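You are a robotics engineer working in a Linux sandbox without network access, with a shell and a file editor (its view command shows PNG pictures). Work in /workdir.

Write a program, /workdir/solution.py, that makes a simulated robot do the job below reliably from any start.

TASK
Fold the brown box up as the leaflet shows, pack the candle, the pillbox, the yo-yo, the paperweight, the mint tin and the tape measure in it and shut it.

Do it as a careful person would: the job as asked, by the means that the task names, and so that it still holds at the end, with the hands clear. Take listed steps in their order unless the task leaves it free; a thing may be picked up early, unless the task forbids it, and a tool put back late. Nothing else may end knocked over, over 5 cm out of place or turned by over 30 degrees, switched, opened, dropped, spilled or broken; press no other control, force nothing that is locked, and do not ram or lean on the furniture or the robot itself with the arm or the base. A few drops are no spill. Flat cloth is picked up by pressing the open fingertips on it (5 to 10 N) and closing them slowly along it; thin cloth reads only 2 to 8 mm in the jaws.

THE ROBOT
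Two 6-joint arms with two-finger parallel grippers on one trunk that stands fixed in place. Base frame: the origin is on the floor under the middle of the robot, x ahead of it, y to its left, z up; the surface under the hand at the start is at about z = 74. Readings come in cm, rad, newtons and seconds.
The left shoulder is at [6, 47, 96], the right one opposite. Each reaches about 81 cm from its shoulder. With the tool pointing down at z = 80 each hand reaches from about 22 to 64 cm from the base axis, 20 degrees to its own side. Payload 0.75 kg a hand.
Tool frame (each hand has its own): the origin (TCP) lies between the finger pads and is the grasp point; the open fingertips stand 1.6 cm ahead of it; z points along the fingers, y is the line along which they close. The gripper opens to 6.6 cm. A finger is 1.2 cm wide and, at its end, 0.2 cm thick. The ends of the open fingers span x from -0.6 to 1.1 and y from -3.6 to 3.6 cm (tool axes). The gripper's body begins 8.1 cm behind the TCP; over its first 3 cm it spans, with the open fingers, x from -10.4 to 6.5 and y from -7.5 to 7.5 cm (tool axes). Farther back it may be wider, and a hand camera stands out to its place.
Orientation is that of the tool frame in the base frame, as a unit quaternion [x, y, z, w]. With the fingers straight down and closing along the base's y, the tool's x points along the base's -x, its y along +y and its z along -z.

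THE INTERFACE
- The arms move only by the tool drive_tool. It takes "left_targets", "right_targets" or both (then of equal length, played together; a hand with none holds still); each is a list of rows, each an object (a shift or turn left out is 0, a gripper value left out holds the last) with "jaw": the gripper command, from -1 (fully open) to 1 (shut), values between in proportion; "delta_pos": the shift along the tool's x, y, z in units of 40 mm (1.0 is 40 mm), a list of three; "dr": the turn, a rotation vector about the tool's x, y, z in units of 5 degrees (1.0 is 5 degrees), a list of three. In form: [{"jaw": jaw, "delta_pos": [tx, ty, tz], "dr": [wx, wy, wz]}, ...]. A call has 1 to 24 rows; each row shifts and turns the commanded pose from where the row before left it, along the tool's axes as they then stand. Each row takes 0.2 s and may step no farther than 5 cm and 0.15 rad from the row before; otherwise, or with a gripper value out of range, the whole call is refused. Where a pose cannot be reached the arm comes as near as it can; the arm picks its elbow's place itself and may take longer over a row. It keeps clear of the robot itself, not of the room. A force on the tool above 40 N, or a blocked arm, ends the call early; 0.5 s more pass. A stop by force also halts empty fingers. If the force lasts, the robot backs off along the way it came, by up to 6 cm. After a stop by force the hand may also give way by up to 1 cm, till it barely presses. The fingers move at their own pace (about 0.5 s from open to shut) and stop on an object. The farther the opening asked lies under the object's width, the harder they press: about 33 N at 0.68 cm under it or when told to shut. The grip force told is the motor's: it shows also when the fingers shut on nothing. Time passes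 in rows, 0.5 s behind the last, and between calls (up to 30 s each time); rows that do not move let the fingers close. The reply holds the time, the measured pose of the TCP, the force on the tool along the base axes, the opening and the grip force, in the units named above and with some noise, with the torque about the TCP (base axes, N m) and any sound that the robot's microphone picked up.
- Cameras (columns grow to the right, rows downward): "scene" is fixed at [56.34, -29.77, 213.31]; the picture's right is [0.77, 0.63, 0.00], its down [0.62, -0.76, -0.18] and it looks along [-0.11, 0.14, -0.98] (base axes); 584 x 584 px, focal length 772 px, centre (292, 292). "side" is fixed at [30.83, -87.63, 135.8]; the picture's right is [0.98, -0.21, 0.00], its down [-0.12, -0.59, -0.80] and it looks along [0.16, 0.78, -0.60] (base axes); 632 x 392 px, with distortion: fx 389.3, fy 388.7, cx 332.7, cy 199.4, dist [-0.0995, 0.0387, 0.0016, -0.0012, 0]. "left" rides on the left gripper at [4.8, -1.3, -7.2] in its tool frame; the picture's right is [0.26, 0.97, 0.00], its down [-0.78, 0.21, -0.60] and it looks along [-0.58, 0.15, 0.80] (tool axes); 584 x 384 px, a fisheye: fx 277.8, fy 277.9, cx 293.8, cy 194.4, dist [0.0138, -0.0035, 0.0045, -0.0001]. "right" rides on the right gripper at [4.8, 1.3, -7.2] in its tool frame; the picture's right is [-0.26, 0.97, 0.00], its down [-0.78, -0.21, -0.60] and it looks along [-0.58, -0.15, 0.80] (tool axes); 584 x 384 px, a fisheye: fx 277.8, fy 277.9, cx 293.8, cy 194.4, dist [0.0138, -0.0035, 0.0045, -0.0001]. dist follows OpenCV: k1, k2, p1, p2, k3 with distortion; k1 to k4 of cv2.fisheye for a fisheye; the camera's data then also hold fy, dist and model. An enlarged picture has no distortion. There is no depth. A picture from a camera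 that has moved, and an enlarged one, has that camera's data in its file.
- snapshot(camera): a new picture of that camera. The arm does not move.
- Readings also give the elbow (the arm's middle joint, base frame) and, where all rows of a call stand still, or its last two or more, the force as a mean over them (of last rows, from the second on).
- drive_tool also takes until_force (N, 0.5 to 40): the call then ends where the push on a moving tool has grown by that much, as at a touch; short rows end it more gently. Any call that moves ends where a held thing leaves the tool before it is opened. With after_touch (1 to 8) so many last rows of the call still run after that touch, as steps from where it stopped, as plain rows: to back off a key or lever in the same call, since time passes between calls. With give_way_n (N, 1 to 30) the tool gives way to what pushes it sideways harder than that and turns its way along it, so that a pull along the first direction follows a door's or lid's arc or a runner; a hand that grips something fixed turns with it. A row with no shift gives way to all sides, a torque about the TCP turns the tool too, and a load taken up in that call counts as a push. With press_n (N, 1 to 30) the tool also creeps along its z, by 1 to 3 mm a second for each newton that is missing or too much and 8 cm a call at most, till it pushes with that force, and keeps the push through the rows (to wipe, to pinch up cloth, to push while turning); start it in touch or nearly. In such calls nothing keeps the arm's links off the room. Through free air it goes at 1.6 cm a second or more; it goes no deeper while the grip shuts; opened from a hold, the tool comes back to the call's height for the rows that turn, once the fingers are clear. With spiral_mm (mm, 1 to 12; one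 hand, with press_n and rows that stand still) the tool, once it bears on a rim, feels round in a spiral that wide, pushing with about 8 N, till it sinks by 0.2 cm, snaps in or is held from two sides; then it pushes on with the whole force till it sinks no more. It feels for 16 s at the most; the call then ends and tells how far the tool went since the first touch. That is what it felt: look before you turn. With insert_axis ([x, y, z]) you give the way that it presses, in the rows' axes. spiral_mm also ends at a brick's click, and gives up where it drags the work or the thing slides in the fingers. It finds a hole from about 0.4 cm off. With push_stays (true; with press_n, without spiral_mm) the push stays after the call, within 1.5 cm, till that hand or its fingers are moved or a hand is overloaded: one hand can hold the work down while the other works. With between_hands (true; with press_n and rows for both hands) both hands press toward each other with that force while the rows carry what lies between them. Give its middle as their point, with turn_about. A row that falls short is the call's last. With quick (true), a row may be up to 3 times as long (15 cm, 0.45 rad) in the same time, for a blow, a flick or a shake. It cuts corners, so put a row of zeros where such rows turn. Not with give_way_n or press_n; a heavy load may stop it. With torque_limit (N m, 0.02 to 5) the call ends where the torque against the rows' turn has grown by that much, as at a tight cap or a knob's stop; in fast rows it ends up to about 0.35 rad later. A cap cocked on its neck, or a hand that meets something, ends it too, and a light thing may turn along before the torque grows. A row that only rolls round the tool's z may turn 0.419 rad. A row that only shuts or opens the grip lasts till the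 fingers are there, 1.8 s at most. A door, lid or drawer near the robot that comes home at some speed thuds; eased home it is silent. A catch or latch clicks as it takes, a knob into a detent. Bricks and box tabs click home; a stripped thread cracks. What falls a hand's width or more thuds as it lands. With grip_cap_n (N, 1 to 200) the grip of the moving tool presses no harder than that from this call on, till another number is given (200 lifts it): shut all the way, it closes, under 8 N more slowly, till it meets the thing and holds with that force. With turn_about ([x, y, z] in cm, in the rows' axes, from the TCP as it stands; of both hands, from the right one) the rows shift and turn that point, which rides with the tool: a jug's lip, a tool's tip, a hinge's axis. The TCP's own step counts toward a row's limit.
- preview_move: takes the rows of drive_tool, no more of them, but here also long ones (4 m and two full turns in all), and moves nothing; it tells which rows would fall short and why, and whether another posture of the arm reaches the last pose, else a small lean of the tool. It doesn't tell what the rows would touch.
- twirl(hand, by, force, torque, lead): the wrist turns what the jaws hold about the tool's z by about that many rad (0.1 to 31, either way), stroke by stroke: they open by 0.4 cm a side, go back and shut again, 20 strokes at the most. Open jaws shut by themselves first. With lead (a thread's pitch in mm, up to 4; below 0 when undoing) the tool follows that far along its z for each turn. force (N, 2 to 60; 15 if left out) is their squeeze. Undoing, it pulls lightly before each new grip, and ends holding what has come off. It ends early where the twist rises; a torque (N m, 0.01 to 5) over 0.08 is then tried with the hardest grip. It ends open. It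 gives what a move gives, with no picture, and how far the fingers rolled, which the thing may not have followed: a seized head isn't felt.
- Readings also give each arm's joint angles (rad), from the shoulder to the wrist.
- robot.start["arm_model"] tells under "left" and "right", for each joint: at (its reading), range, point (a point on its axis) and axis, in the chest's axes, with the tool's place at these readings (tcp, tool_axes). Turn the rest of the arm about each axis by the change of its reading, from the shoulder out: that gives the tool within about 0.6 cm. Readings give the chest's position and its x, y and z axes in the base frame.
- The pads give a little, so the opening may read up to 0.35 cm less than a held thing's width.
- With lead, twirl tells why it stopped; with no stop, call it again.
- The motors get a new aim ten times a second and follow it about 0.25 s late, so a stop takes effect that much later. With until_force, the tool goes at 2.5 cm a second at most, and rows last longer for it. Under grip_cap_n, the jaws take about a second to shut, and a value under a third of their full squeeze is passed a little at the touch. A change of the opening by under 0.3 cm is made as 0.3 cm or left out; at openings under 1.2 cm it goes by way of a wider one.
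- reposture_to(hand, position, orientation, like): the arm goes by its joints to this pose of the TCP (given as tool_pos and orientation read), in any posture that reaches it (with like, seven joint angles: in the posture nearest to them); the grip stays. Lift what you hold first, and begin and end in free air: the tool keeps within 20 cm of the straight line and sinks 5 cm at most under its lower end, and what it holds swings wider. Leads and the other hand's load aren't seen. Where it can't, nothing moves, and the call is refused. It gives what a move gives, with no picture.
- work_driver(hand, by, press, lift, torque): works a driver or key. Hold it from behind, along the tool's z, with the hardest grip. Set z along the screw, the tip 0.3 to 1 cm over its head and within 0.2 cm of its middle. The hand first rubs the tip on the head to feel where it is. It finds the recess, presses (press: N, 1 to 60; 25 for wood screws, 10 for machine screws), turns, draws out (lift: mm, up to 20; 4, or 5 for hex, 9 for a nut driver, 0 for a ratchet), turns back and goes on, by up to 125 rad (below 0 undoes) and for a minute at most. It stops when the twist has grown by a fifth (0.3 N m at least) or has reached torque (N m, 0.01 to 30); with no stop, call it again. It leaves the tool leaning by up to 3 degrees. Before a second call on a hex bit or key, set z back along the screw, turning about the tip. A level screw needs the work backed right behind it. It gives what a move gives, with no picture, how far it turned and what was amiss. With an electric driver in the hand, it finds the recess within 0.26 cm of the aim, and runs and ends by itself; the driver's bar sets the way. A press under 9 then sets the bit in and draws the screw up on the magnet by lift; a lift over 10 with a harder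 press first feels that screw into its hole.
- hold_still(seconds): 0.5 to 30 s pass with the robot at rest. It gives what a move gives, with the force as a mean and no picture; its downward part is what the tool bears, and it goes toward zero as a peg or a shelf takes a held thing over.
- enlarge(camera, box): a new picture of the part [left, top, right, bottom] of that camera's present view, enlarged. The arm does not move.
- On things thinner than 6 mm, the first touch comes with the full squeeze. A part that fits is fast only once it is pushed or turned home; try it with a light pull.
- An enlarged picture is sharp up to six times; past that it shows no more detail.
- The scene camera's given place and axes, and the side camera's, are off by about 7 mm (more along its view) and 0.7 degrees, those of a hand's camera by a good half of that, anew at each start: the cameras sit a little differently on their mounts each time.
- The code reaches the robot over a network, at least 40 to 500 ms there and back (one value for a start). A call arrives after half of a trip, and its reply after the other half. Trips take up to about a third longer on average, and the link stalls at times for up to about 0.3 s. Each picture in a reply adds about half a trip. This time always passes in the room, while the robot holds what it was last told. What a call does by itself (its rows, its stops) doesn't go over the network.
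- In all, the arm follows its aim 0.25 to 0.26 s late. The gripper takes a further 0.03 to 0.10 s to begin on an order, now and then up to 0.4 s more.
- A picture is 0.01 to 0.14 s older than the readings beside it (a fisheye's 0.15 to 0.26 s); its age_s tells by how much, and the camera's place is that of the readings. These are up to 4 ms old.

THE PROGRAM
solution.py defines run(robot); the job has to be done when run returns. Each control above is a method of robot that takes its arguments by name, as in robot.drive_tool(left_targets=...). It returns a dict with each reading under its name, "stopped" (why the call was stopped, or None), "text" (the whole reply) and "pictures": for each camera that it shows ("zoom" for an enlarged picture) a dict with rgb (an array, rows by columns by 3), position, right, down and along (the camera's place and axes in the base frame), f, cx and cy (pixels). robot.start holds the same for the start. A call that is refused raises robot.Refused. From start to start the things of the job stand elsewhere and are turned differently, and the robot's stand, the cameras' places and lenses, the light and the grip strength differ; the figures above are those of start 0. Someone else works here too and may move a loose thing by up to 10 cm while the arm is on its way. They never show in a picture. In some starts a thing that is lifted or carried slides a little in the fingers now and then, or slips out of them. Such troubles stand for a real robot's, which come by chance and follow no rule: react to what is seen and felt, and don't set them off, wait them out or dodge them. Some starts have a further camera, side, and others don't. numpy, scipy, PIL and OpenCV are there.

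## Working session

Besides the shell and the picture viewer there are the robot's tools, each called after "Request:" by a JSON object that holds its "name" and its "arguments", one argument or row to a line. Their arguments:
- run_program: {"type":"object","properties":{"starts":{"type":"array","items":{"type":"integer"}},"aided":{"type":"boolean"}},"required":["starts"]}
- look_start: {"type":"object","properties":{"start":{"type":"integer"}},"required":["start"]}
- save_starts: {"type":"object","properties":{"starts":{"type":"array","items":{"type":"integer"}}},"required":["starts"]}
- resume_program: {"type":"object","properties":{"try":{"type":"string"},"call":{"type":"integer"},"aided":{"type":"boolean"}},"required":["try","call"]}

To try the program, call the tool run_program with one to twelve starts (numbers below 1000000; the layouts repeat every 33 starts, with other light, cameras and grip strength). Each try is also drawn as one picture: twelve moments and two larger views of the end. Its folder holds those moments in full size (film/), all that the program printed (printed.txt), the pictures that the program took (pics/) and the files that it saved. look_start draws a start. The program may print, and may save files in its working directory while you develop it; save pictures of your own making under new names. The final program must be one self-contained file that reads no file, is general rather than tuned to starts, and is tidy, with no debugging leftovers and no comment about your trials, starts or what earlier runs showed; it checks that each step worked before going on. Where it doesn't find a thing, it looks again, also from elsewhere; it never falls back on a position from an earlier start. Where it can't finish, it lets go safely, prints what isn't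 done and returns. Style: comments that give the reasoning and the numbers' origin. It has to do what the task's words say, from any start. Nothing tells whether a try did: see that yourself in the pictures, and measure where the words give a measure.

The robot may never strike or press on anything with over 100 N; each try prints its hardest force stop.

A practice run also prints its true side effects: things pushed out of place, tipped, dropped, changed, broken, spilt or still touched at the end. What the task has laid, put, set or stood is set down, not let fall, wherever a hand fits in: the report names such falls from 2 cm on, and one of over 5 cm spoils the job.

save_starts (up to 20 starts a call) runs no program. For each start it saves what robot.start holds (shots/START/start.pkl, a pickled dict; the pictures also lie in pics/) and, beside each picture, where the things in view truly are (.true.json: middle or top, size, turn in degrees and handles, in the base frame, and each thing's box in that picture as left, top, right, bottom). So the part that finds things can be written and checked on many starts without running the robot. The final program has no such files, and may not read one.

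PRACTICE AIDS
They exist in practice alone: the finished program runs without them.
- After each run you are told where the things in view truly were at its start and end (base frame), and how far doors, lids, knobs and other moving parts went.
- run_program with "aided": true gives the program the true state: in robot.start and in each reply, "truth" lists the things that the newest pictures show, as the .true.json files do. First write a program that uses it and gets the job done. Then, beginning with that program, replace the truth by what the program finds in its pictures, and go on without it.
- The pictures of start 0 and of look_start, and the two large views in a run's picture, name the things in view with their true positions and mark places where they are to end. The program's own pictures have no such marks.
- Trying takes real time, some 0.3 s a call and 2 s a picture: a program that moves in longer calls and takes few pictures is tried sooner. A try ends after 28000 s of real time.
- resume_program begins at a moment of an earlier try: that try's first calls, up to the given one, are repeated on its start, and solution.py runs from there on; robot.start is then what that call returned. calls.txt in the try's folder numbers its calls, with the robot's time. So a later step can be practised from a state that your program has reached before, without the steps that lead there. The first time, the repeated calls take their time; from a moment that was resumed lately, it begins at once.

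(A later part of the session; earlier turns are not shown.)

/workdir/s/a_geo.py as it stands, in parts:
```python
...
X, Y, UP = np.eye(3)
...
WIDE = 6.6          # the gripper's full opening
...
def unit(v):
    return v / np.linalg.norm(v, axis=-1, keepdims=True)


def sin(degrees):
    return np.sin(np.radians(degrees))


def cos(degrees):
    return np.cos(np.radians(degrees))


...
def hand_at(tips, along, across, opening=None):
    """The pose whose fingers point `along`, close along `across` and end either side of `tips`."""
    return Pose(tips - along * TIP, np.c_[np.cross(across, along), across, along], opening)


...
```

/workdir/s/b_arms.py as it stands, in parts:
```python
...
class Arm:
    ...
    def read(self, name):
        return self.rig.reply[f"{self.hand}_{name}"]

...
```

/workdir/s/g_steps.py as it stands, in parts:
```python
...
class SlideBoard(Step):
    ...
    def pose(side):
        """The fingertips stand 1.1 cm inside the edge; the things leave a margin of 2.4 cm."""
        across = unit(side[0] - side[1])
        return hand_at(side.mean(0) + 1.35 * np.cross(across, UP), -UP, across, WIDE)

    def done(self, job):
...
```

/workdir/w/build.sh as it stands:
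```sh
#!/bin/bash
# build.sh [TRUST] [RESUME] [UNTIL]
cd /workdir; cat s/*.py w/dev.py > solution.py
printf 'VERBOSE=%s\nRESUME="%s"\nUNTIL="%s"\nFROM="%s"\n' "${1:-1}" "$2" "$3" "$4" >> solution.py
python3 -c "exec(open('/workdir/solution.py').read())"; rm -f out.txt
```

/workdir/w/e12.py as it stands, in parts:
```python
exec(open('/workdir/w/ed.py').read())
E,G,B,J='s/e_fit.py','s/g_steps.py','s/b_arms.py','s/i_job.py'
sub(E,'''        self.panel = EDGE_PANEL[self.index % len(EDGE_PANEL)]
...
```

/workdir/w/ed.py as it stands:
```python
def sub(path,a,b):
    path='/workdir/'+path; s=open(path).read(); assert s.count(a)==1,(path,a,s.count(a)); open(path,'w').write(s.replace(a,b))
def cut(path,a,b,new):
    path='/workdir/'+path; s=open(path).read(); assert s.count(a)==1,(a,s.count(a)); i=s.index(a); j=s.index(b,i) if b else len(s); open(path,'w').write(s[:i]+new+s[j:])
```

Request:
{"name": "run_program", "arguments": {
  "starts": [3,36,69],
  "aided": true
}}

```text
start 3: the program ran to its end; ended at 177 s after 102 calls; force stops 0; side effects: none; picture: runs/128_start3/film.png
truly, at the start (base frame, cm): brown box middle [27.2, -34.8, 74.1], turned 127.0 degrees; candle middle [52.2, 1.9, 76.2], turned 140.0 degrees; brown box inside top [27.1, -34.9, 74.3], turned 127.0 degrees; pillbox middle [45.3, 7.7, 75.8], turned 140.0 degrees; yo-yo middle [46.4, -5.0, 76.2], turned 140.0 degrees; paperweight middle [39.5, 0.8, 75.9], turned 140.0 degrees; mint tin middle [40.6, -11.8, 75.7], turned 140.0 degrees; tape measure middle [33.8, -5.9, 75.7], turned 140.0 degrees; brown box front wall middle [35.9, -28.2, 74.1], turned to -0.0 degrees (shut 90.0, open 0.0); brown box wall top middle [38.0, -26.7, 74.1], turned to -0.0 degrees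 (shut 90.0, open 0.0); brown box inner wall middle [40.0, -25.2, 74.1], turned to 0.0 degrees (shut 90.0, open 0.0); brown box left front ear middle [43.6, -38.0, 74.1], turned to -0.0 degrees (shut 90.0, open 0.0); brown box right front ear middle [28.7, -18.2, 74.1], turned to -0.0 degrees (shut 90.0, open 0.0); brown box left side middle [34.6, -44.7, 74.1], turned to 0.0 degrees (shut 90.0, open 0.0); brown box right side middle [19.7, -24.9, 74.1], turned to 0.0 degrees (shut 90.0, open 0.0); brown box back wall middle [18.4, -41.4, 74.1], turned to -0.0 degrees (shut 90.0, open 0.0)
truly, at the end (base frame, cm): brown box middle [27.2, -34.8, 74.1], turned 127.0 degrees; candle middle [52.2, 2.0, 76.2], turned 140.0 degrees; brown box inside top [27.1, -34.9, 74.3], turned 127.0 degrees; pillbox middle [45.3, 7.7, 75.8], turned 140.0 degrees; yo-yo middle [46.4, -4.9, 76.2], turned 140.0 degrees; paperweight middle [39.5, 0.8, 75.9], turned 140.0 degrees; mint tin middle [40.7, -11.7, 75.7], turned 140.0 degrees; tape measure middle [33.9, -5.8, 75.7], turned 140.0 degrees; brown box left back ear middle [25.9, -51.2, 74.1], turned to 0.0 degrees (shut 90.0, open 0.0); box leaflet middle [50.6, -58.7, 87.3], turned -145.0 degrees; brown box left lid wing middle [16.8, -56.9, 74.1], turned to 0.0 degrees (shut 90.0, open 0.0); brown box left side middle [34.6, -44.7, 74.1], turned to 0.0 degrees (shut 90.0, open 0.0); brown box back wall middle [18.4, -41.4, 74.1], turned to -0.0 degrees (shut 90.0, open 0.0); brown box lid middle [10.1, -47.6, 74.1], turned to 0.0 degrees (shut 90.0, open 0.0); brown box left front ear middle [43.6, -38.0, 74.1], turned to -0.0 degrees (shut 90.0, open 0.0); brown box lid flap middle [2.2, -53.6, 74.1], turned to 0.0 degrees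 (shut 90.0, open 0.0)
truly, parts that move: brown box front wall turns from 90 (shut) to 0 (open) degrees: -0 at the start, -0 to -0 on the way, -0 at the end; brown box wall top turns from 90 (shut) to 0 (open) degrees: -0 at the start, -0 to -0 on the way, -0 at the end; brown box inner wall turns from 90 (shut) to 0 (open) degrees: 0 at the start, 0 to 0 on the way, 0 at the end; brown box left front ear turns from 90 (shut) to 0 (open) degrees: -0 at the start, -0 to -0 on the way, -0 at the end; brown box right front ear turns from 90 (shut) to 0 (open) degrees: -0 at the start, -0 to -0 on the way, -0 at the end; brown box left side turns from 90 (shut) to 0 (open) degrees: 0 at the start, 0 to 0 on the way, 0 at the end; brown box right side turns from 90 (shut) to 0 (open) degrees: 0 at the start, 0 to 0 on the way, 0 at the end; brown box back wall turns from 90 (shut) to 0 (open) degrees: -0 at the start, -0 to -0 on the way, -0 at the end

start 36: the program ran to its end; ended at 138 s after 103 calls; force stops 0; side effects: none; picture: runs/128_start36/film.png
truly, at the start (base frame, cm): brown box middle [27.2, -34.8, 74.1], turned 127.0 degrees; candle middle [52.2, 1.9, 76.2], turned 140.0 degrees; brown box inside top [27.1, -34.9, 74.3], turned 127.0 degrees; pillbox middle [45.3, 7.7, 75.8], turned 140.0 degrees; yo-yo middle [46.4, -5.0, 76.2], turned 140.0 degrees; paperweight middle [39.5, 0.8, 75.9], turned 140.0 degrees; mint tin middle [40.6, -11.8, 75.7], turned 140.0 degrees; tape measure middle [33.8, -5.9, 75.7], turned 140.0 degrees; blue kit board middle [42.9, -2.1, 74.4], turned 140.0 degrees; box leaflet middle [50.5, -56.6, 87.3], turned -149.0 degrees; brown box left front ear middle [43.6, -38.0, 74.1], turned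 to -0.0 degrees (shut 90.0, open 0.0); brown box left side middle [34.6, -44.7, 74.1], turned to 0.0 degrees (shut 90.0, open 0.0); brown box front wall middle [35.9, -28.2, 74.1], turned to -0.0 degrees (shut 90.0, open 0.0); brown box wall top middle [38.0, -26.7, 74.1], turned to -0.0 degrees (shut 90.0, open 0.0); brown box inner wall middle [40.0, -25.2, 74.1], turned to 0.0 degrees (shut 90.0, open 0.0); brown box right front ear middle [28.7, -18.2, 74.1], turned to -0.0 degrees (shut 90.0, open 0.0)
truly, at the end (base frame, cm): brown box middle [27.2, -34.8, 74.1], turned 127.0 degrees; candle middle [52.2, 1.9, 76.2], turned 140.0 degrees; brown box inside top [27.1, -34.9, 74.3], turned 127.0 degrees; pillbox middle [45.3, 7.7, 75.8], turned 140.0 degrees; yo-yo middle [46.4, -4.9, 76.2], turned 140.0 degrees; paperweight middle [39.5, 0.9, 75.9], turned 140.0 degrees; mint tin middle [40.6, -11.8, 75.7], turned 140.0 degrees; tape measure middle [33.9, -5.8, 75.7], turned 140.0 degrees; box leaflet middle [50.5, -56.6, 87.3], turned -149.0 degrees; brown box left back ear middle [25.9, -51.2, 74.1], turned to 0.0 degrees (shut 90.0, open 0.0); brown box left side middle [34.6, -44.7, 74.1], turned to 0.0 degrees (shut 90.0, open 0.0); brown box left lid wing middle [16.8, -56.9, 74.1], turned to 0.0 degrees (shut 90.0, open 0.0); brown box left front ear middle [43.6, -38.0, 74.1], turned to -0.0 degrees (shut 90.0, open 0.0); brown box back wall middle [18.4, -41.4, 74.1], turned to -0.0 degrees (shut 90.0, open 0.0); brown box lid middle [10.1, -47.6, 74.1], turned to 0.0 degrees (shut 90.0, open 0.0); brown box front wall middle [35.9, -28.2, 74.1], turned to -0.0 degrees (shut 90.0, open 0.0)
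truly, parts that move: brown box left front ear turns from 90 (shut) to 0 (open) degrees: -0 at the start, -0 to -0 on the way, -0 at the end; brown box left side turns from 90 (shut) to 0 (open) degrees: 0 at the start, 0 to 0 on the way, 0 at the end; brown box front wall turns from 90 (shut) to 0 (open) degrees: -0 at the start, -0 to -0 on the way, -0 at the end; brown box wall top turns from 90 (shut) to 0 (open) degrees: -0 at the start, -0 to -0 on the way, -0 at the end; brown box inner wall turns from 90 (shut) to 0 (open) degrees: 0 at the start, 0 to 0 on the way, 0 at the end; brown box right front ear turns from 90 (shut) to 0 (open) degrees: -0 at the start, -0 to -0 on the way, -0 at the end; brown box left back ear turns from 90 (shut) to 0 (open) degrees: 0 at the start, 0 to 0 on the way, 0 at the end; brown box left lid wing turns from 90 (shut) to 0 (open) degrees: 0 at the start, 0 to 0 on the way, 0 at the end

start 69: the program ran to its end; ended at 155 s after 102 calls; force stops 0; side effects: none; picture: runs/128_start69/film.png
truly, at the start (base frame, cm): brown box middle [27.2, -34.8, 74.1], turned 127.0 degrees; candle middle [52.2, 2.0, 76.2], turned 140.0 degrees; brown box inside top [27.1, -34.9, 74.3], turned 127.0 degrees; pillbox middle [45.3, 7.7, 75.8], turned 140.0 degrees; yo-yo middle [46.4, -4.9, 76.2], turned 140.0 degrees; paperweight middle [39.5, 0.8, 75.9], turned 140.0 degrees; mint tin middle [40.6, -11.8, 75.7], turned 140.0 degrees; tape measure middle [33.8, -5.9, 75.7], turned 140.0 degrees; blue kit board middle [42.9, -2.1, 74.4], turned 140.0 degrees; brown box left front ear middle [43.6, -38.0, 74.1], turned to -0.0 degrees (shut 90.0, open 0.0); brown box front wall middle [35.9, -28.2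, 74.1], turned to -0.0 degrees (shut 90.0, open 0.0); brown box wall top middle [38.0, -26.7, 74.1], turned to -0.0 degrees (shut 90.0, open 0.0); brown box inner wall middle [40.0, -25.2, 74.1], turned to 0.0 degrees (shut 90.0, open 0.0); box leaflet middle [50.5, -56.6, 87.3], turned -149.0 degrees; brown box right front ear middle [28.7, -18.2, 74.1], turned to -0.0 degrees (shut 90.0, open 0.0); brown box left side middle [34.7, -44.7, 74.1], turned to 0.0 degrees (shut 90.0, open 0.0)
truly, at the end (base frame, cm): brown box middle [27.2, -34.8, 74.1], turned 127.0 degrees; candle middle [52.2, 2.0, 76.2], turned 140.0 degrees; brown box inside top [27.1, -34.9, 74.3], turned 127.0 degrees; pillbox middle [45.3, 7.8, 75.8], turned 140.0 degrees; yo-yo middle [46.4, -4.9, 76.2], turned 140.0 degrees; paperweight middle [39.5, 0.9, 75.9], turned 140.0 degrees; mint tin middle [40.8, -11.6, 75.7], turned 139.0 degrees; tape measure middle [33.9, -5.8, 75.7], turned 140.0 degrees; brown box left lid wing middle [16.8, -56.9, 74.1], turned to 0.0 degrees (shut 90.0, open 0.0); brown box left back ear middle [25.9, -51.2, 74.1], turned to 0.0 degrees (shut 90.0, open 0.0); box leaflet middle [50.7, -58.6, 87.3], turned -146.0 degrees; brown box left side middle [34.7, -44.7, 74.1], turned to 0.0 degrees (shut 90.0, open 0.0); brown box lid middle [10.1, -47.6, 74.1], turned to 0.0 degrees (shut 90.0, open 0.0); brown box back wall middle [18.5, -41.3, 74.1], turned to -0.0 degrees (shut 90.0, open 0.0); brown box lid flap middle [2.2, -53.6, 74.1], turned to 0.0 degrees (shut 90.0, open 0.0); blue kit board middle [42.9, -2.0, 74.4], turned 140.0 degrees
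truly, parts that move: brown box left front ear turns from 90 (shut) to 0 (open) degrees: -0 at the start, -0 to -0 on the way, -0 at the end; brown box front wall turns from 90 (shut) to 0 (open) degrees: -0 at the start, -0 to -0 on the way, -0 at the end; brown box wall top turns from 90 (shut) to 0 (open) degrees: -0 at the start, -0 to -0 on the way, -0 at the end; brown box inner wall turns from 90 (shut) to 0 (open) degrees: 0 at the start, 0 to 0 on the way, 0 at the end; brown box right front ear turns from 90 (shut) to 0 (open) degrees: -0 at the start, -0 to -0 on the way, -0 at the end; brown box left side turns from 90 (shut) to 0 (open) degrees: 0 at the start, 0 to 0 on the way, 0 at the end; brown box left back ear turns from 90 (shut) to 0 (open) degrees: 0 at the start, 0 to 0 on the way, 0 at the end; brown box left lid wing turns from 90 (shut) to 0 (open) degrees: 0 at the start, 0 to 0 on the way, 0 at the end
```

```bash
cd /workdir; for s in 3 36 69; do cut -c1-170 runs/128_start$s/out.txt; done; awk '$1>=28 && $1<=62' runs/128_start3/trace.txt | cut -c1-130
```

```text
survey 2 board 547 [45. -1.] hidden 0  t 4.8
cal right 6 [-0.    0.03 -0.14 -3.15  0.7   1.78] [-0.51 -0.29  0.23] t 40.9
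  look 31 t50 [ 27.4 -35.2] -54 err [ 0.2 -0.4 -1. ] 
STEP 31 sliding the board aside
survey 1 board 548 [43. -2.] hidden 0  t 49.7
  board side [[26.8, -6.6], [41.4, -19.2]] goal [[37.8, 6.1], [52.4, -6.6]] False
Stopped (a pose is out of the right arm's reach); looking again.
  look 48 t80 [ 27.4 -35.2] -54 err [ 0.2 -0.4 -1. ] 
survey 1 board 548 [43. -2.] hidden 0  t 80.1
  board side [[26.8, -6.6], [41.4, -19.2]] goal [[37.8, 6.1], [52.4, -6.6]] False
Stopped (a pose is out of the right arm's reach); looking again.
  look 65 t111 [ 27.4 -35.2] -54 err [ 0.2 -0.4 -1. ] 
survey 1 board 548 [43. -2.] hidden 0  t 110.8
  board side [[26.8, -6.6], [41.4, -19.2]] goal [[37.8, 6.1], [52.4, -6.6]] False
Stopped (a pose is out of the right arm's reach); looking again.
  look 83 t143 [ 27.4 -35.2] -54 err [ 0.2 -0.4 -1. ] 
survey 1 board 548 [43. -2.] hidden 0  t 142.7
  board side [[26.8, -6.6], [41.4, -19.2]] goal [[37.8, 6.1], [52.4, -6.6]] False
Stopped (a pose is out of the right arm's reach); looking again.
  look 101 t175 [ 27.4 -35.2] -54 err [ 0.2 -0.4 -1. ] 
survey 1 board 548 [43. -2.] hidden 0  t 174.7
  board side [[26.8, -6.6], [41.4, -19.2]] goal [[37.8, 6.1], [52.4, -6.6]] False
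Giving up: sliding the board aside does not take. Not done: folding the far side, folding the near side, turning the near front ear in, turning the near back ear in, turn
survey 3 board 543 [44. -2.] hidden 0  t 11.6
cal right 6 [-0.    0.05  0.16 -3.18  0.56  1.63] [ 0.22  0.38 -0.66] t 36.1
  look 34 t42 [ 27.2 -35.2] -54 err [-0.  -0.4 -0.8] 
STEP 34 sliding the board aside
survey 1 board 548 [43. -3.] hidden 0  t 42.5
  board side [[26.8, -7.0], [41.4, -19.6]] goal [[38.0, 5.9], [52.6, -6.8]] False
Stopped (a pose is out of the right arm's reach); looking again.
  look 51 t66 [ 27.2 -35.2] -54 err [-0.  -0.4 -0.8] 
survey 1 board 548 [43. -3.] hidden 0  t 66.1
  board side [[26.8, -7.0], [41.4, -19.6]] goal [[38.0, 5.9], [52.6, -6.8]] False
Stopped (a pose is out of the right arm's reach); looking again.
  look 68 t90 [ 27.2 -35.2] -54 err [-0.  -0.4 -0.8] 
survey 1 board 548 [43. -3.] hidden 0  t 90.1
  board side [[26.8, -7.0], [41.4, -19.6]] goal [[38.0, 5.9], [52.6, -6.8]] False
Stopped (a pose is out of the right arm's reach); looking again.
  look 85 t113 [ 27.2 -35.2] -54 err [-0.  -0.4 -0.8] 
survey 1 board 548 [43. -3.] hidden 0  t 113.3
  board side [[26.8, -7.0], [41.4, -19.6]] goal [[38.0, 5.9], [52.6, -6.8]] False
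Stopped (a pose is out of the right arm's reach); looking again.
  look 102 t137 [ 27.2 -35.2] -54 err [-0.  -0.4 -0.8] 
survey 1 board 548 [43. -3.] hidden 0  t 136.7
  board side [[26.8, -7.0], [41.4, -19.6]] goal [[38.0, 5.9], [52.6, -6.8]] False
Giving up: sliding the board aside does not take. Not done: folding the far side, folding the near side, turning the near front ear in, turning the near back ear in, turn
survey 2 board 546 [43. -1.] hidden 0  t 12.7
cal right 6 [-0.02 -0.03 -0.02 -3.16  0.62  1.52] [ 0.83  0.01 -1.12] t 40.4
  look 33 t48 [ 27.3 -35.2] -54 err [ 0.1 -0.4 -0.9] 
STEP 33 sliding the board aside
survey 1 board 541 [44. -2.] hidden 0  t 48.2
  board side [[26.9, -6.6], [41.5, -19.2]] goal [[37.8, 6.0], [52.4, -6.6]] False
Stopped (a pose is out of the right arm's reach); looking again.
  look 48 t72 [ 27.3 -35.2] -54 err [ 0.1 -0.4 -0.9] 
survey 1 board 541 [44. -2.] hidden 0  t 72.5
  board side [[26.9, -6.6], [41.5, -19.2]] goal [[37.8, 6.0], [52.4, -6.6]] False
Stopped (a pose is out of the right arm's reach); looking again.
  look 67 t101 [ 27.3 -35.2] -54 err [ 0.1 -0.4 -0.9] 
survey 1 board 543 [44. -2.] hidden 0  t 101.0
  board side [[27.1, -6.7], [41.8, -19.2]] goal [[37.8, 6.0], [52.4, -6.6]] False
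Stopped (a pose is out of the right arm's reach); looking again.
  look 84 t127 [ 27.3 -35.2] -54 err [ 0.1 -0.4 -0.9] 
survey 1 board 541 [44. -2.] hidden 0  t 127.2
  board side [[26.9, -6.6], [41.5, -19.2]] goal [[37.8, 6.0], [52.4, -6.6]] False
Stopped (a pose is out of the right arm's reach); looking again.
  look 101 t153 [ 27.3 -35.2] -54 err [ 0.1 -0.4 -0.9] 
survey 1 board 541 [44. -2.] hidden 0  t 153.4
  board side [[26.9, -6.6], [41.5, -19.2]] goal [[37.8, 6.0], [52.4, -6.6]] False
Giving up: sliding the board aside does not take. Not done: folding the far side, folding the near side, turning the near front ear in, turning the near back ear in, turn
28 48 r 20 Q [ 18.66 -11.73  15.49] e [-0.05  0.01 -0.03] F [-6.  5. -1.] p0 w6.6/6.6 f0.0 r [-0.4 -0.1  0.1] box [-0.4  0.1] 0 0.
29 50 r 5 Q [ 21.66 -13.25  18.  ] e [-0.01  0.08 -0.11] F [-5.  5. -2.] p0 w6.6/6.6 f0.1 r [-0.4  0.1  0.1] box [-0.4  0.1] 0 0.0
33 57 r 20 Q [-3.09 18.14 10.28] e [-0.17  0.02 -0.32] F [-8. -5.  1.] p0 w6.6/6.6 f0.1 r [-0.4  0.3  0.4] box [-0.4  0.1] 0 0.0 w
34 60 r 7 Q [-14.34  19.88   7.9 ] e [-0.26 -0.24 -0.35] F [1. 1. 5.] p0 w6.6/6.6 f0.0 r [ 0.1 -0.1  0.3] box [-0.4  0.1] 0 0.0 wa
35 61 r 3  [-14.34  19.88   1.9 ] e [-0.1  -0.21 -0.19] F [1. 2. 4.] p0 w6.6/6.6 f0.1 r [-0.1 -0.1  0.4] box [-0.4  0.1] 0 0.0 way
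36 62 r 1  [-14.34  19.88   1.9 ] e [ 0.26  0.08 -0.11] F [-7. -8.  3.] p0 w6.6/6.6 f0.1 r [-0.5 -0.2  0. ] box [-0.4  0.1] 0 0.0 
37 63 r 1  [-14.34  19.88   1.9 ] e [-0.03  0.01 -0.09] F [ 4.  4. -7.] p0 w6.6/6.6 f0.0 r [-0.6 -0.2  0. ] box [-0.4  0.1] 0 0.0 
38 65 r 3  [-14.34  19.88   0.9 ] e [-0.12  0.23  0.69] F [-1. -2. 15.] p0 w6.6/6.6 f0.0 r [ 0.4  0.1 -0.8] box [-0.4  0.1] 0 0.0 
39 66 r 2  [-14.34  19.88   0.9 ] e [-0.11  0.26  0.64] F [-0. -1. 20.] p9 w6.6/6.6 f0.0 r [ 0.5 -0.1 -0.3] box [-0.4  0.1] 0 0.0 
40 68 r 2  [-14.34  19.88   0.9 ] e [-0.1  0.3  0.6] F [-6. -7. 21.] p12 w6.6/6.6 f0.1 r [ 0.5 -0.2 -0.4] box [-0.4  0.1] 0 0.0 wa
41 69 r 2  [-14.43  20.18   1.81] e [ 0.06 -0.14 -0.17] F [ 8.  9. -4.] p0 w6.6/6.6 f0.0 r [-0.3 -0.2  0.2] box [-0.4  0.1] 0 0.0 
42 70 r 2  [-14.43  20.18   1.81] e [ 0.06 -0.14 -0.16] F [ 7.  8. -5.] p0 w6.6/6.6 f0.0 r [-0.3 -0.2  0.2] box [-0.4  0.1] 0 0.0 
43 72 r 2  [-14.45  20.15   4.81] e [ 0.01 -0.14 -0.35] F [ 0.  1. -7.] p0 w6.6/6.6 f0.1 r [-0.3 -0.  -0.2] box [-0.4  0.1] 0 0.0 
44 73 r 3  [-14.45  20.15  11.81] e [-0.01 -0.23 -0.24] F [ 1.  1. -7.] p0 w6.6/6.6 f0.0 r [-0.5 -0.1 -0. ] box [-0.4  0.1] 0 0.0 
45 78 r 20 Q [21.11 -6.51 16.7 ] e [ 0.06 -0.02 -0.21] F [10. -5. -3.] p0 w6.6/6.6 f0.2 r [-0.4 -0.2 -0.1] box [-0.4  0.1] 0 0.0 w
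46 80 r 5 Q [ 21.66 -13.25  18.  ] e [ 0.08  0.03 -0.14] F [ 7. -7. -3.] p0 w6.6/6.6 f0.1 r [-0.3  0.1 -0.1] box [-0.4  0.1] 0 0.0
50 88 r 20 Q [-3.09 18.14 10.28] e [-0.16 -0.17 -0.01] F [-8. -5.  2.] p0 w6.6/6.6 f0.0 r [-0.4  0.4  0.3] box [-0.4  0.1] 0 0.0 w
51 90 r 7 Q [-14.34  19.88   7.9 ] e [-0.04 -0.38 -0.26] F [1. 1. 4.] p0 w6.6/6.6 f0.0 r [-0.4  0.1  0.2] box [-0.4  0.1] 0 0.0 wa
52 92 r 3  [-14.34  19.88   1.9 ] e [-0.14 -0.28 -0.23] F [0. 0. 3.] p0 w6.6/6.6 f0.1 r [-0.4 -0.2 -0.1] box [-0.4  0.1] 0 0.0 way
53 93 r 1  [-14.34  19.88   1.9 ] e [ 0.03 -0.05 -0.11] F [-7. -8.  2.] p0 w6.6/6.6 f0.1 r [-0.4 -0.1  0.3] box [-0.4  0.1] 0 0.0 
54 94 r 3  [-14.34  19.88   0.9 ] e [0.11 0.2  0.36] F [-2. -2. 11.] p0 w6.6/6.6 f0.0 r [-0.1 -0.1 -0.1] box [-0.4  0.1] 0 0.0 way
55 96 r 2  [-14.34  19.88   0.9 ] e [0.13 0.08 0.07] F [-5. -4. 16.] p9 w6.6/6.6 f0.1 r [-0.3 -0.   0.2] box [-0.4  0.1] 0 0.0 way
56 97 r 2  [-14.34  19.88   0.9 ] e [ 0.21 -0.    0.03] F [-3. -3. 18.] p16 w6.6/6.58 f0.0 r [-0.3  0.1  0.5] box [-0.4  0.1] 0 0.
57 98 r 2  [-14.34  19.88   0.9 ] e [ 0.28 -0.09  0.04] F [-6. -7. 22.] p20 w6.6/6.6 f0.0 r [-0.6 -0.   0.6] box [-0.4  0.1] 0 0.0
58 100 r 2  [-14.06  19.79   1.24] e [ 0.07 -0.19 -0.23] F [ 8.  9. -7.] p0 w6.6/6.6 f0.1 r [-0.3 -0.2  0.1] box [-0.4  0.1] 0 0.0
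59 101 r 2  [-14.06  19.79   1.24] e [ 0.07 -0.22 -0.22] F [ 7.  8. -7.] p0 w6.6/6.6 f0.1 r [-0.2 -0.1  0.1] box [-0.4  0.1] 0 0.0
60 102 r 2  [-14.06  19.82   4.24] e [ 0.13 -0.1  -0.27] F [ 1.  1. -8.] p0 w6.6/6.6 f0.0 r [-0.4 -0.4  0.2] box [-0.4  0.1] 0 0.0
61 104 r 3  [-14.06  19.82  11.24] e [ 0.16 -0.06 -0.22] F [ 0.  1. -7.] p0 w6.6/6.6 f0.1 r [-0.2 -0.1 -0.3] box [-0.4  0.1] 0 0.0
62 109 r 20 Q [21.07 -6.55 16.65] e [-0.01  0.09 -0.05] F [10. -5. -3.] p0 w6.6/6.6 f0.0 r [-0.4 -0.1 -0. ] box [-0.4  0.1] 0 0.0 
```

```bash
cd /workdir && cat > /tmp/e.py <<'EOF'
exec(open('/workdir/w/ed.py').read())
sub('s/g_steps.py', '''        """The fingertips stand 1.1 cm inside the edge; the things leave a margin of 2.4 cm."""
        across = unit(side[0] - side[1])
        return hand_at(side.mean(0) + 1.35 * np.cross(across, UP), -UP, across, WIDE)
''', '''        """The things leave a margin of 2.4 cm; the fingers lean so that their wedge keeps within it."""
        across = unit(side[0] - side[1])
        inward = np.cross(across, UP)
        return hand_at(side.mean(0) + 1.5 * inward + 0.25 * UP, inward * sin(20) - UP * cos(20), across, WIDE)
''')
EOF
python3 /tmp/e.py; w/build.sh 1 "" "folding" ""
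```

```text
(no output)
```

Request:
{"name": "run_program", "arguments": {
  "starts": [3,36],
  "aided": true
}}

```text
start 3: the program ran to its end; ended at 174 s after 105 calls; force stops 4, the hardest at 46 N; side effects: none; picture: runs/129_start3/film.png
truly, at the start (base frame, cm): brown box middle [27.2, -34.8, 74.1], turned 127.0 degrees; candle middle [52.2, 1.9, 76.2], turned 140.0 degrees; brown box inside top [27.1, -34.9, 74.3], turned 127.0 degrees; pillbox middle [45.3, 7.7, 75.8], turned 140.0 degrees; yo-yo middle [46.4, -5.0, 76.2], turned 140.0 degrees; paperweight middle [39.5, 0.8, 75.9], turned 140.0 degrees; mint tin middle [40.6, -11.8, 75.7], turned 140.0 degrees; tape measure middle [33.8, -5.9, 75.7], turned 140.0 degrees; brown box front wall middle [35.9, -28.2, 74.1], turned to -0.0 degrees (shut 90.0, open 0.0); brown box wall top middle [38.0, -26.7, 74.1], turned to -0.0 degrees (shut 90.0, open 0.0); brown box inner wall middle [40.0, -25.2, 74.1], turned to 0.0 degrees (shut 90.0, open 0.0); brown box left front ear middle [43.6, -38.0, 74.1], turned to -0.0 degrees (shut 90.0, open 0.0); brown box right front ear middle [28.7, -18.2, 74.1], turned to -0.0 degrees (shut 90.0, open 0.0); brown box left side middle [34.6, -44.7, 74.1], turned to 0.0 degrees (shut 90.0, open 0.0); brown box right side middle [19.7, -24.9, 74.1], turned to 0.0 degrees (shut 90.0, open 0.0); brown box back wall middle [18.4, -41.4, 74.1], turned to -0.0 degrees (shut 90.0, open 0.0)
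truly, at the end (base frame, cm): brown box middle [27.2, -34.8, 74.1], turned 127.0 degrees; candle middle [52.2, 1.9, 76.2], turned 140.0 degrees; brown box inside top [27.1, -34.9, 74.3], turned 127.0 degrees; pillbox middle [45.3, 7.7, 75.8], turned 140.0 degrees; yo-yo middle [46.4, -5.0, 76.2], turned 140.0 degrees; paperweight middle [39.5, 0.8, 75.9], turned 140.0 degrees; mint tin middle [40.6, -11.8, 75.7], turned 139.0 degrees; tape measure middle [33.8, -5.9, 75.7], turned 140.0 degrees; brown box left back ear middle [25.9, -51.2, 74.1], turned to 0.0 degrees (shut 90.0, open 0.0); box leaflet middle [50.5, -58.7, 87.3], turned -146.0 degrees; brown box left lid wing middle [16.8, -56.9, 74.1], turned to 0.0 degrees (shut 90.0, open 0.0); brown box left side middle [34.6, -44.7, 74.1], turned to 0.0 degrees (shut 90.0, open 0.0); brown box back wall middle [18.4, -41.4, 74.1], turned to -0.0 degrees (shut 90.0, open 0.0); brown box lid middle [10.1, -47.6, 74.1], turned to 0.0 degrees (shut 90.0, open 0.0); brown box left front ear middle [43.6, -38.0, 74.1], turned to -0.0 degrees (shut 90.0, open 0.0); brown box lid flap middle [2.2, -53.6, 74.1], turned to 0.0 degrees (shut 90.0, open 0.0)
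truly, parts that move: brown box front wall turns from 90 (shut) to 0 (open) degrees: -0 at the start, -0 to -0 on the way, -0 at the end; brown box wall top turns from 90 (shut) to 0 (open) degrees: -0 at the start, -0 to -0 on the way, -0 at the end; brown box inner wall turns from 90 (shut) to 0 (open) degrees: 0 at the start, 0 to 0 on the way, 0 at the end; brown box left front ear turns from 90 (shut) to 0 (open) degrees: -0 at the start, -0 to -0 on the way, -0 at the end; brown box right front ear turns from 90 (shut) to 0 (open) degrees: -0 at the start, -0 to -0 on the way, -0 at the end; brown box left side turns from 90 (shut) to 0 (open) degrees: 0 at the start, 0 to 0 on the way, 0 at the end; brown box right side turns from 90 (shut) to 0 (open) degrees: 0 at the start, 0 to 0 on the way, 0 at the end; brown box back wall turns from 90 (shut) to 0 (open) degrees: -0 at the start, -0 to -0 on the way, -0 at the end

start 36: the program ran to its end; ended at 133 s after 103 calls; force stops 4, the hardest at 47 N; side effects: none; picture: runs/129_start36/film.png
truly, at the start (base frame, cm): brown box middle [27.2, -34.8, 74.1], turned 127.0 degrees; candle middle [52.2, 1.9, 76.2], turned 140.0 degrees; brown box inside top [27.1, -34.9, 74.3], turned 127.0 degrees; pillbox middle [45.3, 7.7, 75.8], turned 140.0 degrees; yo-yo middle [46.4, -5.0, 76.2], turned 140.0 degrees; paperweight middle [39.5, 0.8, 75.9], turned 140.0 degrees; mint tin middle [40.6, -11.8, 75.7], turned 140.0 degrees; tape measure middle [33.8, -5.9, 75.7], turned 140.0 degrees; blue kit board middle [42.9, -2.1, 74.4], turned 140.0 degrees; box leaflet middle [50.5, -56.6, 87.3], turned -149.0 degrees; brown box left front ear middle [43.6, -38.0, 74.1], turned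 to -0.0 degrees (shut 90.0, open 0.0); brown box left side middle [34.6, -44.7, 74.1], turned to 0.0 degrees (shut 90.0, open 0.0); brown box front wall middle [35.9, -28.2, 74.1], turned to -0.0 degrees (shut 90.0, open 0.0); brown box wall top middle [38.0, -26.7, 74.1], turned to -0.0 degrees (shut 90.0, open 0.0); brown box inner wall middle [40.0, -25.2, 74.1], turned to 0.0 degrees (shut 90.0, open 0.0); brown box right front ear middle [28.7, -18.2, 74.1], turned to -0.0 degrees (shut 90.0, open 0.0)
truly, at the end (base frame, cm): brown box middle [27.2, -34.8, 74.1], turned 127.0 degrees; candle middle [52.2, 1.9, 76.2], turned 140.0 degrees; brown box inside top [27.1, -34.9, 74.3], turned 127.0 degrees; pillbox middle [45.3, 7.7, 75.8], turned 140.0 degrees; yo-yo middle [46.4, -5.0, 76.2], turned 140.0 degrees; paperweight middle [39.5, 0.8, 75.9], turned 140.0 degrees; mint tin middle [40.6, -11.8, 75.7], turned 140.0 degrees; tape measure middle [33.8, -5.9, 75.7], turned 140.0 degrees; brown box left back ear middle [25.9, -51.2, 74.1], turned to 0.0 degrees (shut 90.0, open 0.0); box leaflet middle [50.5, -56.6, 87.3], turned -149.0 degrees; brown box left side middle [34.6, -44.7, 74.1], turned to 0.0 degrees (shut 90.0, open 0.0); brown box left lid wing middle [16.8, -56.9, 74.1], turned to 0.0 degrees (shut 90.0, open 0.0); brown box back wall middle [18.4, -41.4, 74.1], turned to -0.0 degrees (shut 90.0, open 0.0); brown box left front ear middle [43.6, -38.0, 74.1], turned to -0.0 degrees (shut 90.0, open 0.0); brown box lid middle [10.1, -47.6, 74.1], turned to 0.0 degrees (shut 90.0, open 0.0); brown box front wall middle [35.9, -28.2, 74.1], turned to -0.0 degrees (shut 90.0, open 0.0)
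truly, parts that move: brown box left front ear turns from 90 (shut) to 0 (open) degrees: -0 at the start, -0 to -0 on the way, -0 at the end; brown box left side turns from 90 (shut) to 0 (open) degrees: 0 at the start, 0 to 0 on the way, 0 at the end; brown box front wall turns from 90 (shut) to 0 (open) degrees: -0 at the start, -0 to -0 on the way, -0 at the end; brown box wall top turns from 90 (shut) to 0 (open) degrees: -0 at the start, -0 to -0 on the way, -0 at the end; brown box inner wall turns from 90 (shut) to 0 (open) degrees: 0 at the start, 0 to 0 on the way, 0 at the end; brown box right front ear turns from 90 (shut) to 0 (open) degrees: -0 at the start, -0 to -0 on the way, -0 at the end; brown box left back ear turns from 90 (shut) to 0 (open) degrees: 0 at the start, 0 to 0 on the way, 0 at the end; brown box left lid wing turns from 90 (shut) to 0 (open) degrees: 0 at the start, 0 to 0 on the way, 0 at the end
```

```bash
cd /workdir; for s in 3 36; do cut -c1-170 runs/129_start$s/out.txt; done; awk '$1>=33 && $1<=62' runs/129_start3/trace.txt | cut -c1-130
```

```text
survey 2 board 547 [45. -1.] hidden 0  t 4.8
cal right 6 [-0.01 -0.   -0.   -3.13  0.61  1.79] [-0.53 -0.28  0.19] t 41.1
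  look 31 t50 [ 27.3 -35.2] -54 err [ 0.1 -0.4 -1. ] 
STEP 31 sliding the board aside
survey 1 board 548 [43. -2.] hidden 0  t 49.9
  board side [[26.8, -6.6], [41.4, -19.2]] goal [[37.8, 6.1], [52.4, -6.6]] False
   STOP 42 row 3 (right hand): the force on the tool passed its limit 
Stopped (the force on the tool passed its limit at 44 N); looking again.
  look 49 t80 [ 27.3 -35.2] -54 err [ 0.1 -0.4 -1. ] 
survey 1 board 548 [43. -2.] hidden 0  t 80.1
  board side [[26.8, -6.6], [41.4, -19.2]] goal [[37.8, 6.1], [52.4, -6.6]] False
   STOP 59 row 3 (right hand): the force on the tool passed its limit 
Stopped (the force on the tool passed its limit at 46 N); looking again.
  look 66 t109 [ 27.3 -35.2] -54 err [ 0.1 -0.4 -1. ] 
survey 1 board 553 [44. -2.] hidden 0  t 108.8
  board side [[26.9, -6.3], [41.5, -19.2]] goal [[37.8, 6.1], [52.4, -6.6]] False
   STOP 78 row 3 (right hand): the force on the tool passed its limit 
Stopped (the force on the tool passed its limit at 43 N); looking again.
  look 85 t140 [ 27.3 -35.2] -54 err [ 0.1 -0.4 -1. ] 
survey 1 board 552 [44. -2.] hidden 0  t 140.2
  board side [[26.9, -6.6], [41.5, -19.2]] goal [[37.8, 6.1], [52.4, -6.6]] False
   STOP 97 row 3 (right hand): the force on the tool passed its limit 
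Stopped (the force on the tool passed its limit at 45 N); looking again.
  look 104 t172 [ 27.3 -35.2] -54 err [ 0.1 -0.4 -1. ] 
survey 1 board 553 [44. -2.] hidden 0  t 171.8
  board side [[26.9, -6.3], [41.5, -19.2]] goal [[37.8, 6.1], [52.4, -6.6]] False
Giving up: sliding the board aside does not take. Not done: folding the far side, folding the near side, turning the near front ear in, turning the near back ear in, turn
survey 3 board 543 [44. -2.] hidden 0  t 11.8
cal right 6 [-0.   -0.06  0.04 -3.13  0.58  1.59] [ 0.17  0.38 -0.56] t 36.3
  look 34 t43 [ 27.3 -35.1] -54 err [ 0.1 -0.3 -0.8] 
STEP 34 sliding the board aside
survey 1 board 541 [44. -3.] hidden 0  t 42.9
  board side [[26.9, -7.0], [41.5, -19.6]] goal [[38.0, 5.9], [52.6, -6.8]] False
   STOP 44 row 3 (right hand): the force on the tool passed its limit 
Stopped (the force on the tool passed its limit at 45 N); looking again.
  look 51 t65 [ 27.3 -35.1] -54 err [ 0.1 -0.3 -0.8] 
survey 1 board 541 [44. -3.] hidden 0  t 65.3
  board side [[26.9, -7.0], [41.5, -19.6]] goal [[38.0, 5.9], [52.6, -6.8]] False
   STOP 61 row 3 (right hand): the force on the tool passed its limit 
Stopped (the force on the tool passed its limit at 47 N); looking again.
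  look 68 t88 [ 27.3 -35.1] -54 err [ 0.1 -0.3 -0.8] 
survey 1 board 541 [44. -3.] hidden 0  t 87.8
  board side [[26.9, -7.0], [41.5, -19.6]] goal [[38.0, 5.9], [52.6, -6.8]] False
   STOP 78 row 3 (right hand): the force on the tool passed its limit 
Stopped (the force on the tool passed its limit at 44 N); looking again.
  look 85 t110 [ 27.3 -35.1] -54 err [ 0.1 -0.3 -0.8] 
survey 1 board 541 [44. -3.] hidden 0  t 109.9
  board side [[26.9, -7.0], [41.5, -19.6]] goal [[38.0, 5.9], [52.6, -6.8]] False
   STOP 95 row 3 (right hand): the force on the tool passed its limit 
Stopped (the force on the tool passed its limit at 43 N); looking again.
  look 102 t132 [ 27.3 -35.1] -54 err [ 0.1 -0.3 -0.8] 
survey 1 board 541 [44. -3.] hidden 0  t 131.8
  board side [[26.9, -7.0], [41.5, -19.6]] goal [[38.0, 5.9], [52.6, -6.8]] False
Giving up: sliding the board aside does not take. Not done: folding the far side, folding the near side, turning the near front ear in, turning the near back ear in, turn
33 58 r 20 Q [-14.37  20.07   9.  ] e [-0.26  0.15 -0.32] F [-5. -6.  2.] p0 w6.6/6.6 f0.1 r [-0.5  0.1  0.3] box [-0.4  0.2] 0 0.
34 59 r 2 Q [-14.37  20.07   8.15] e [-0.23 -0.1  -0.29] F [1. 2. 6.] p0 w6.6/6.6 f0.0 r [-0.4  0.1  0.4] box [-0.4  0.2] 0 0.0 wa
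35 60 r 3  [-14.37  20.07   2.15] e [-0.12 -0.15 -0.15] F [1. 2. 4.] p0 w6.6/6.6 f0.1 r [-0.5 -0.1  0.4] box [-0.4  0.2] 0 0.0 way
36 62 r 1  [-14.37  20.07   2.15] e [ 0.18  0.14 -0.04] F [-4. -4. -2.] p0 w6.6/6.6 f0.1 r [-0.4 -0.1 -0.1] box [-0.4  0.2] 0 0.0 
37 63 r 1  [-14.37  20.07   2.15] e [ 0.02  0.01 -0.09] F [ 6.  7. -6.] p0 w6.6/6.6 f0.0 r [-0.5 -0.2 -0.2] box [-0.4  0.2] 0 0.0 
38 64 r 3  [-14.37  20.07   1.15] e [ 0.01 -0.16  0.13] F [-3. -4. 12.] p0 w6.6/6.6 f0.0 r [-0.4 -0.2  0. ] box [-0.4  0.2] 0 0.0 
39 66 r 2  [-14.37  20.07   1.15] e [ 0.01 -0.15  0.1 ] F [-2. -3. 15.] p9 w6.6/6.58 f0.1 r [-0.2 -0.1  0.2] box [-0.4  0.2] 0 0.0
40 67 r 2  [-14.37  20.07   1.15] e [ 0.02 -0.19  0.08] F [-1. -3. 19.] p16 w6.6/6.58 f0.1 r [-0.4  0.1 -0.6] box [-0.4  0.2] 0 0.
41 68 r 2  [-14.37  20.07   1.15] e [ 0.07 -0.19  0.05] F [-2. -6. 23.] p20 w6.6/6.6 f0.0 r [-0.4 -0.  -0.8] box [-0.4  0.2] 0 0.0
42 70 r 20  [-17.98  35.62   1.15] e [  3.59 -15.59   0.12] F [3. 2. 4.] p0 w6.6/6.6 f0.0 r [-1.8 -0.9  1.1] box [-0.4  0.2] 0 0.0
43 71 r 2  [-14.39  20.03   1.58] e [ 0.02 -0.06  0.23] F [ 0.  1. -8.] p0 w6.6/6.6 f0.1 r [-0.   0.1 -0.3] box [-0.4  0.2] 0 0.0 
44 72 r 2  [-14.39  20.03   1.58] e [ 0.01 -0.03  0.27] F [ 1.  1. -8.] p0 w6.6/6.6 f0.0 r [-0.   0.1 -0.3] box [-0.4  0.2] 0 0.0 
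45 74 r 1  [-14.18  19.12   4.43] e [ 0.14 -0.1   0.22] F [ 6.  7. -7.] p0 w6.6/6.6 f0.1 r [ 0.1 -0.  -0.4] box [-0.4  0.2] 0 0.0 
46 75 r 3  [-14.18  19.12  11.43] e [ 0.02 -0.11  0.25] F [ 0.  0. -8.] p0 w6.6/6.6 f0.1 r [ 0.   0.2 -0.1] box [-0.4  0.2] 0 0.0 
47 80 r 19 Q [ 21.67 -13.19  18.  ] e [-0.16 -0.29  0.21] F [ 8. -7. -3.] p0 w6.6/6.6 f0.0 r [ 0.1 -0.1 -0.5] box [-0.4  0.2] 0 0.
51 88 r 20 Q [-14.37  20.07   9.  ] e [ 0.14 -0.16  0.25] F [-5. -7.  3.] p0 w6.6/6.6 f0.1 r [-0.4  0.   0.2] box [-0.4  0.2] 0 0.
52 89 r 2 Q [-14.37  20.07   8.15] e [ 0.13 -0.12  0.34] F [1. 0. 5.] p0 w6.6/6.6 f0.1 r [-0.1  0.3 -0.4] box [-0.4  0.2] 0 0.0 wa
53 90 r 3  [-14.37  20.07   2.15] e [ 0.11 -0.15  0.33] F [2. 2. 5.] p0 w6.6/6.6 f0.0 r [-0.1  0.1 -0.1] box [-0.4  0.2] 0 0.0 way
54 92 r 1  [-14.37  20.07   2.15] e [0.02 0.11 0.12] F [-5. -7.  5.] p0 w6.6/6.6 f0.1 r [-0.   0.1 -0.3] box [-0.4  0.2] 0 0.0 way
55 93 r 1  [-14.37  20.07   2.15] e [ 0.08 -0.1  -0.05] F [2. 2. 4.] p0 w6.6/6.6 f0.1 r [-0.   0.1 -0.3] box [-0.4  0.2] 0 0.0 way
56 94 r 3  [-14.37  20.07   1.15] e [-0.02 -0.21  0.12] F [-1. -3. 10.] p0 w6.6/6.6 f0.0 r [-0.1  0.1 -0.2] box [-0.4  0.2] 0 0.0 
57 96 r 2  [-14.37  20.07   1.15] e [-0.02 -0.23  0.09] F [-4. -6. 13.] p9 w6.6/6.6 f0.1 r [-0.2  0.1 -0.5] box [-0.4  0.2] 0 0.0 
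58 97 r 2  [-14.37  20.07   1.15] e [-0.02 -0.24  0.06] F [-2. -1. 21.] p18 w6.6/6.6 f0.0 r [-0.5  0.3 -0.6] box [-0.4  0.2] 0 0.0
59 98 r 20  [-17.98  35.62   1.15] e [  3.48 -15.45   0.11] F [6. 6. 1.] p0 w6.6/6.6 f0.1 r [-1.8 -0.1 -0.6] box [-0.4  0.2] 0 0.0
60 100 r 2  [-14.49  20.17   1.57] e [ 0.17 -0.59 -0.26] F [ 7.  8. -8.] p0 w6.6/6.6 f0.1 r [-0.8 -0.3  0. ] box [-0.4  0.2] 0 0.0
61 101 r 2  [-14.49  20.17   1.57] e [ 0.18 -0.59 -0.22] F [ 6.  8. -7.] p0 w6.6/6.6 f0.0 r [-0.6 -0.2  0. ] box [-0.4  0.2] 0 0.0
62 102 r 2  [-14.28  19.26   4.42] e [ 0.06 -0.41 -0.07] F [ 6.  8. -7.] p0 w6.6/6.6 f0.1 r [-0.4  0.1  0.3] box [-0.4  0.2] 0 0.0
```

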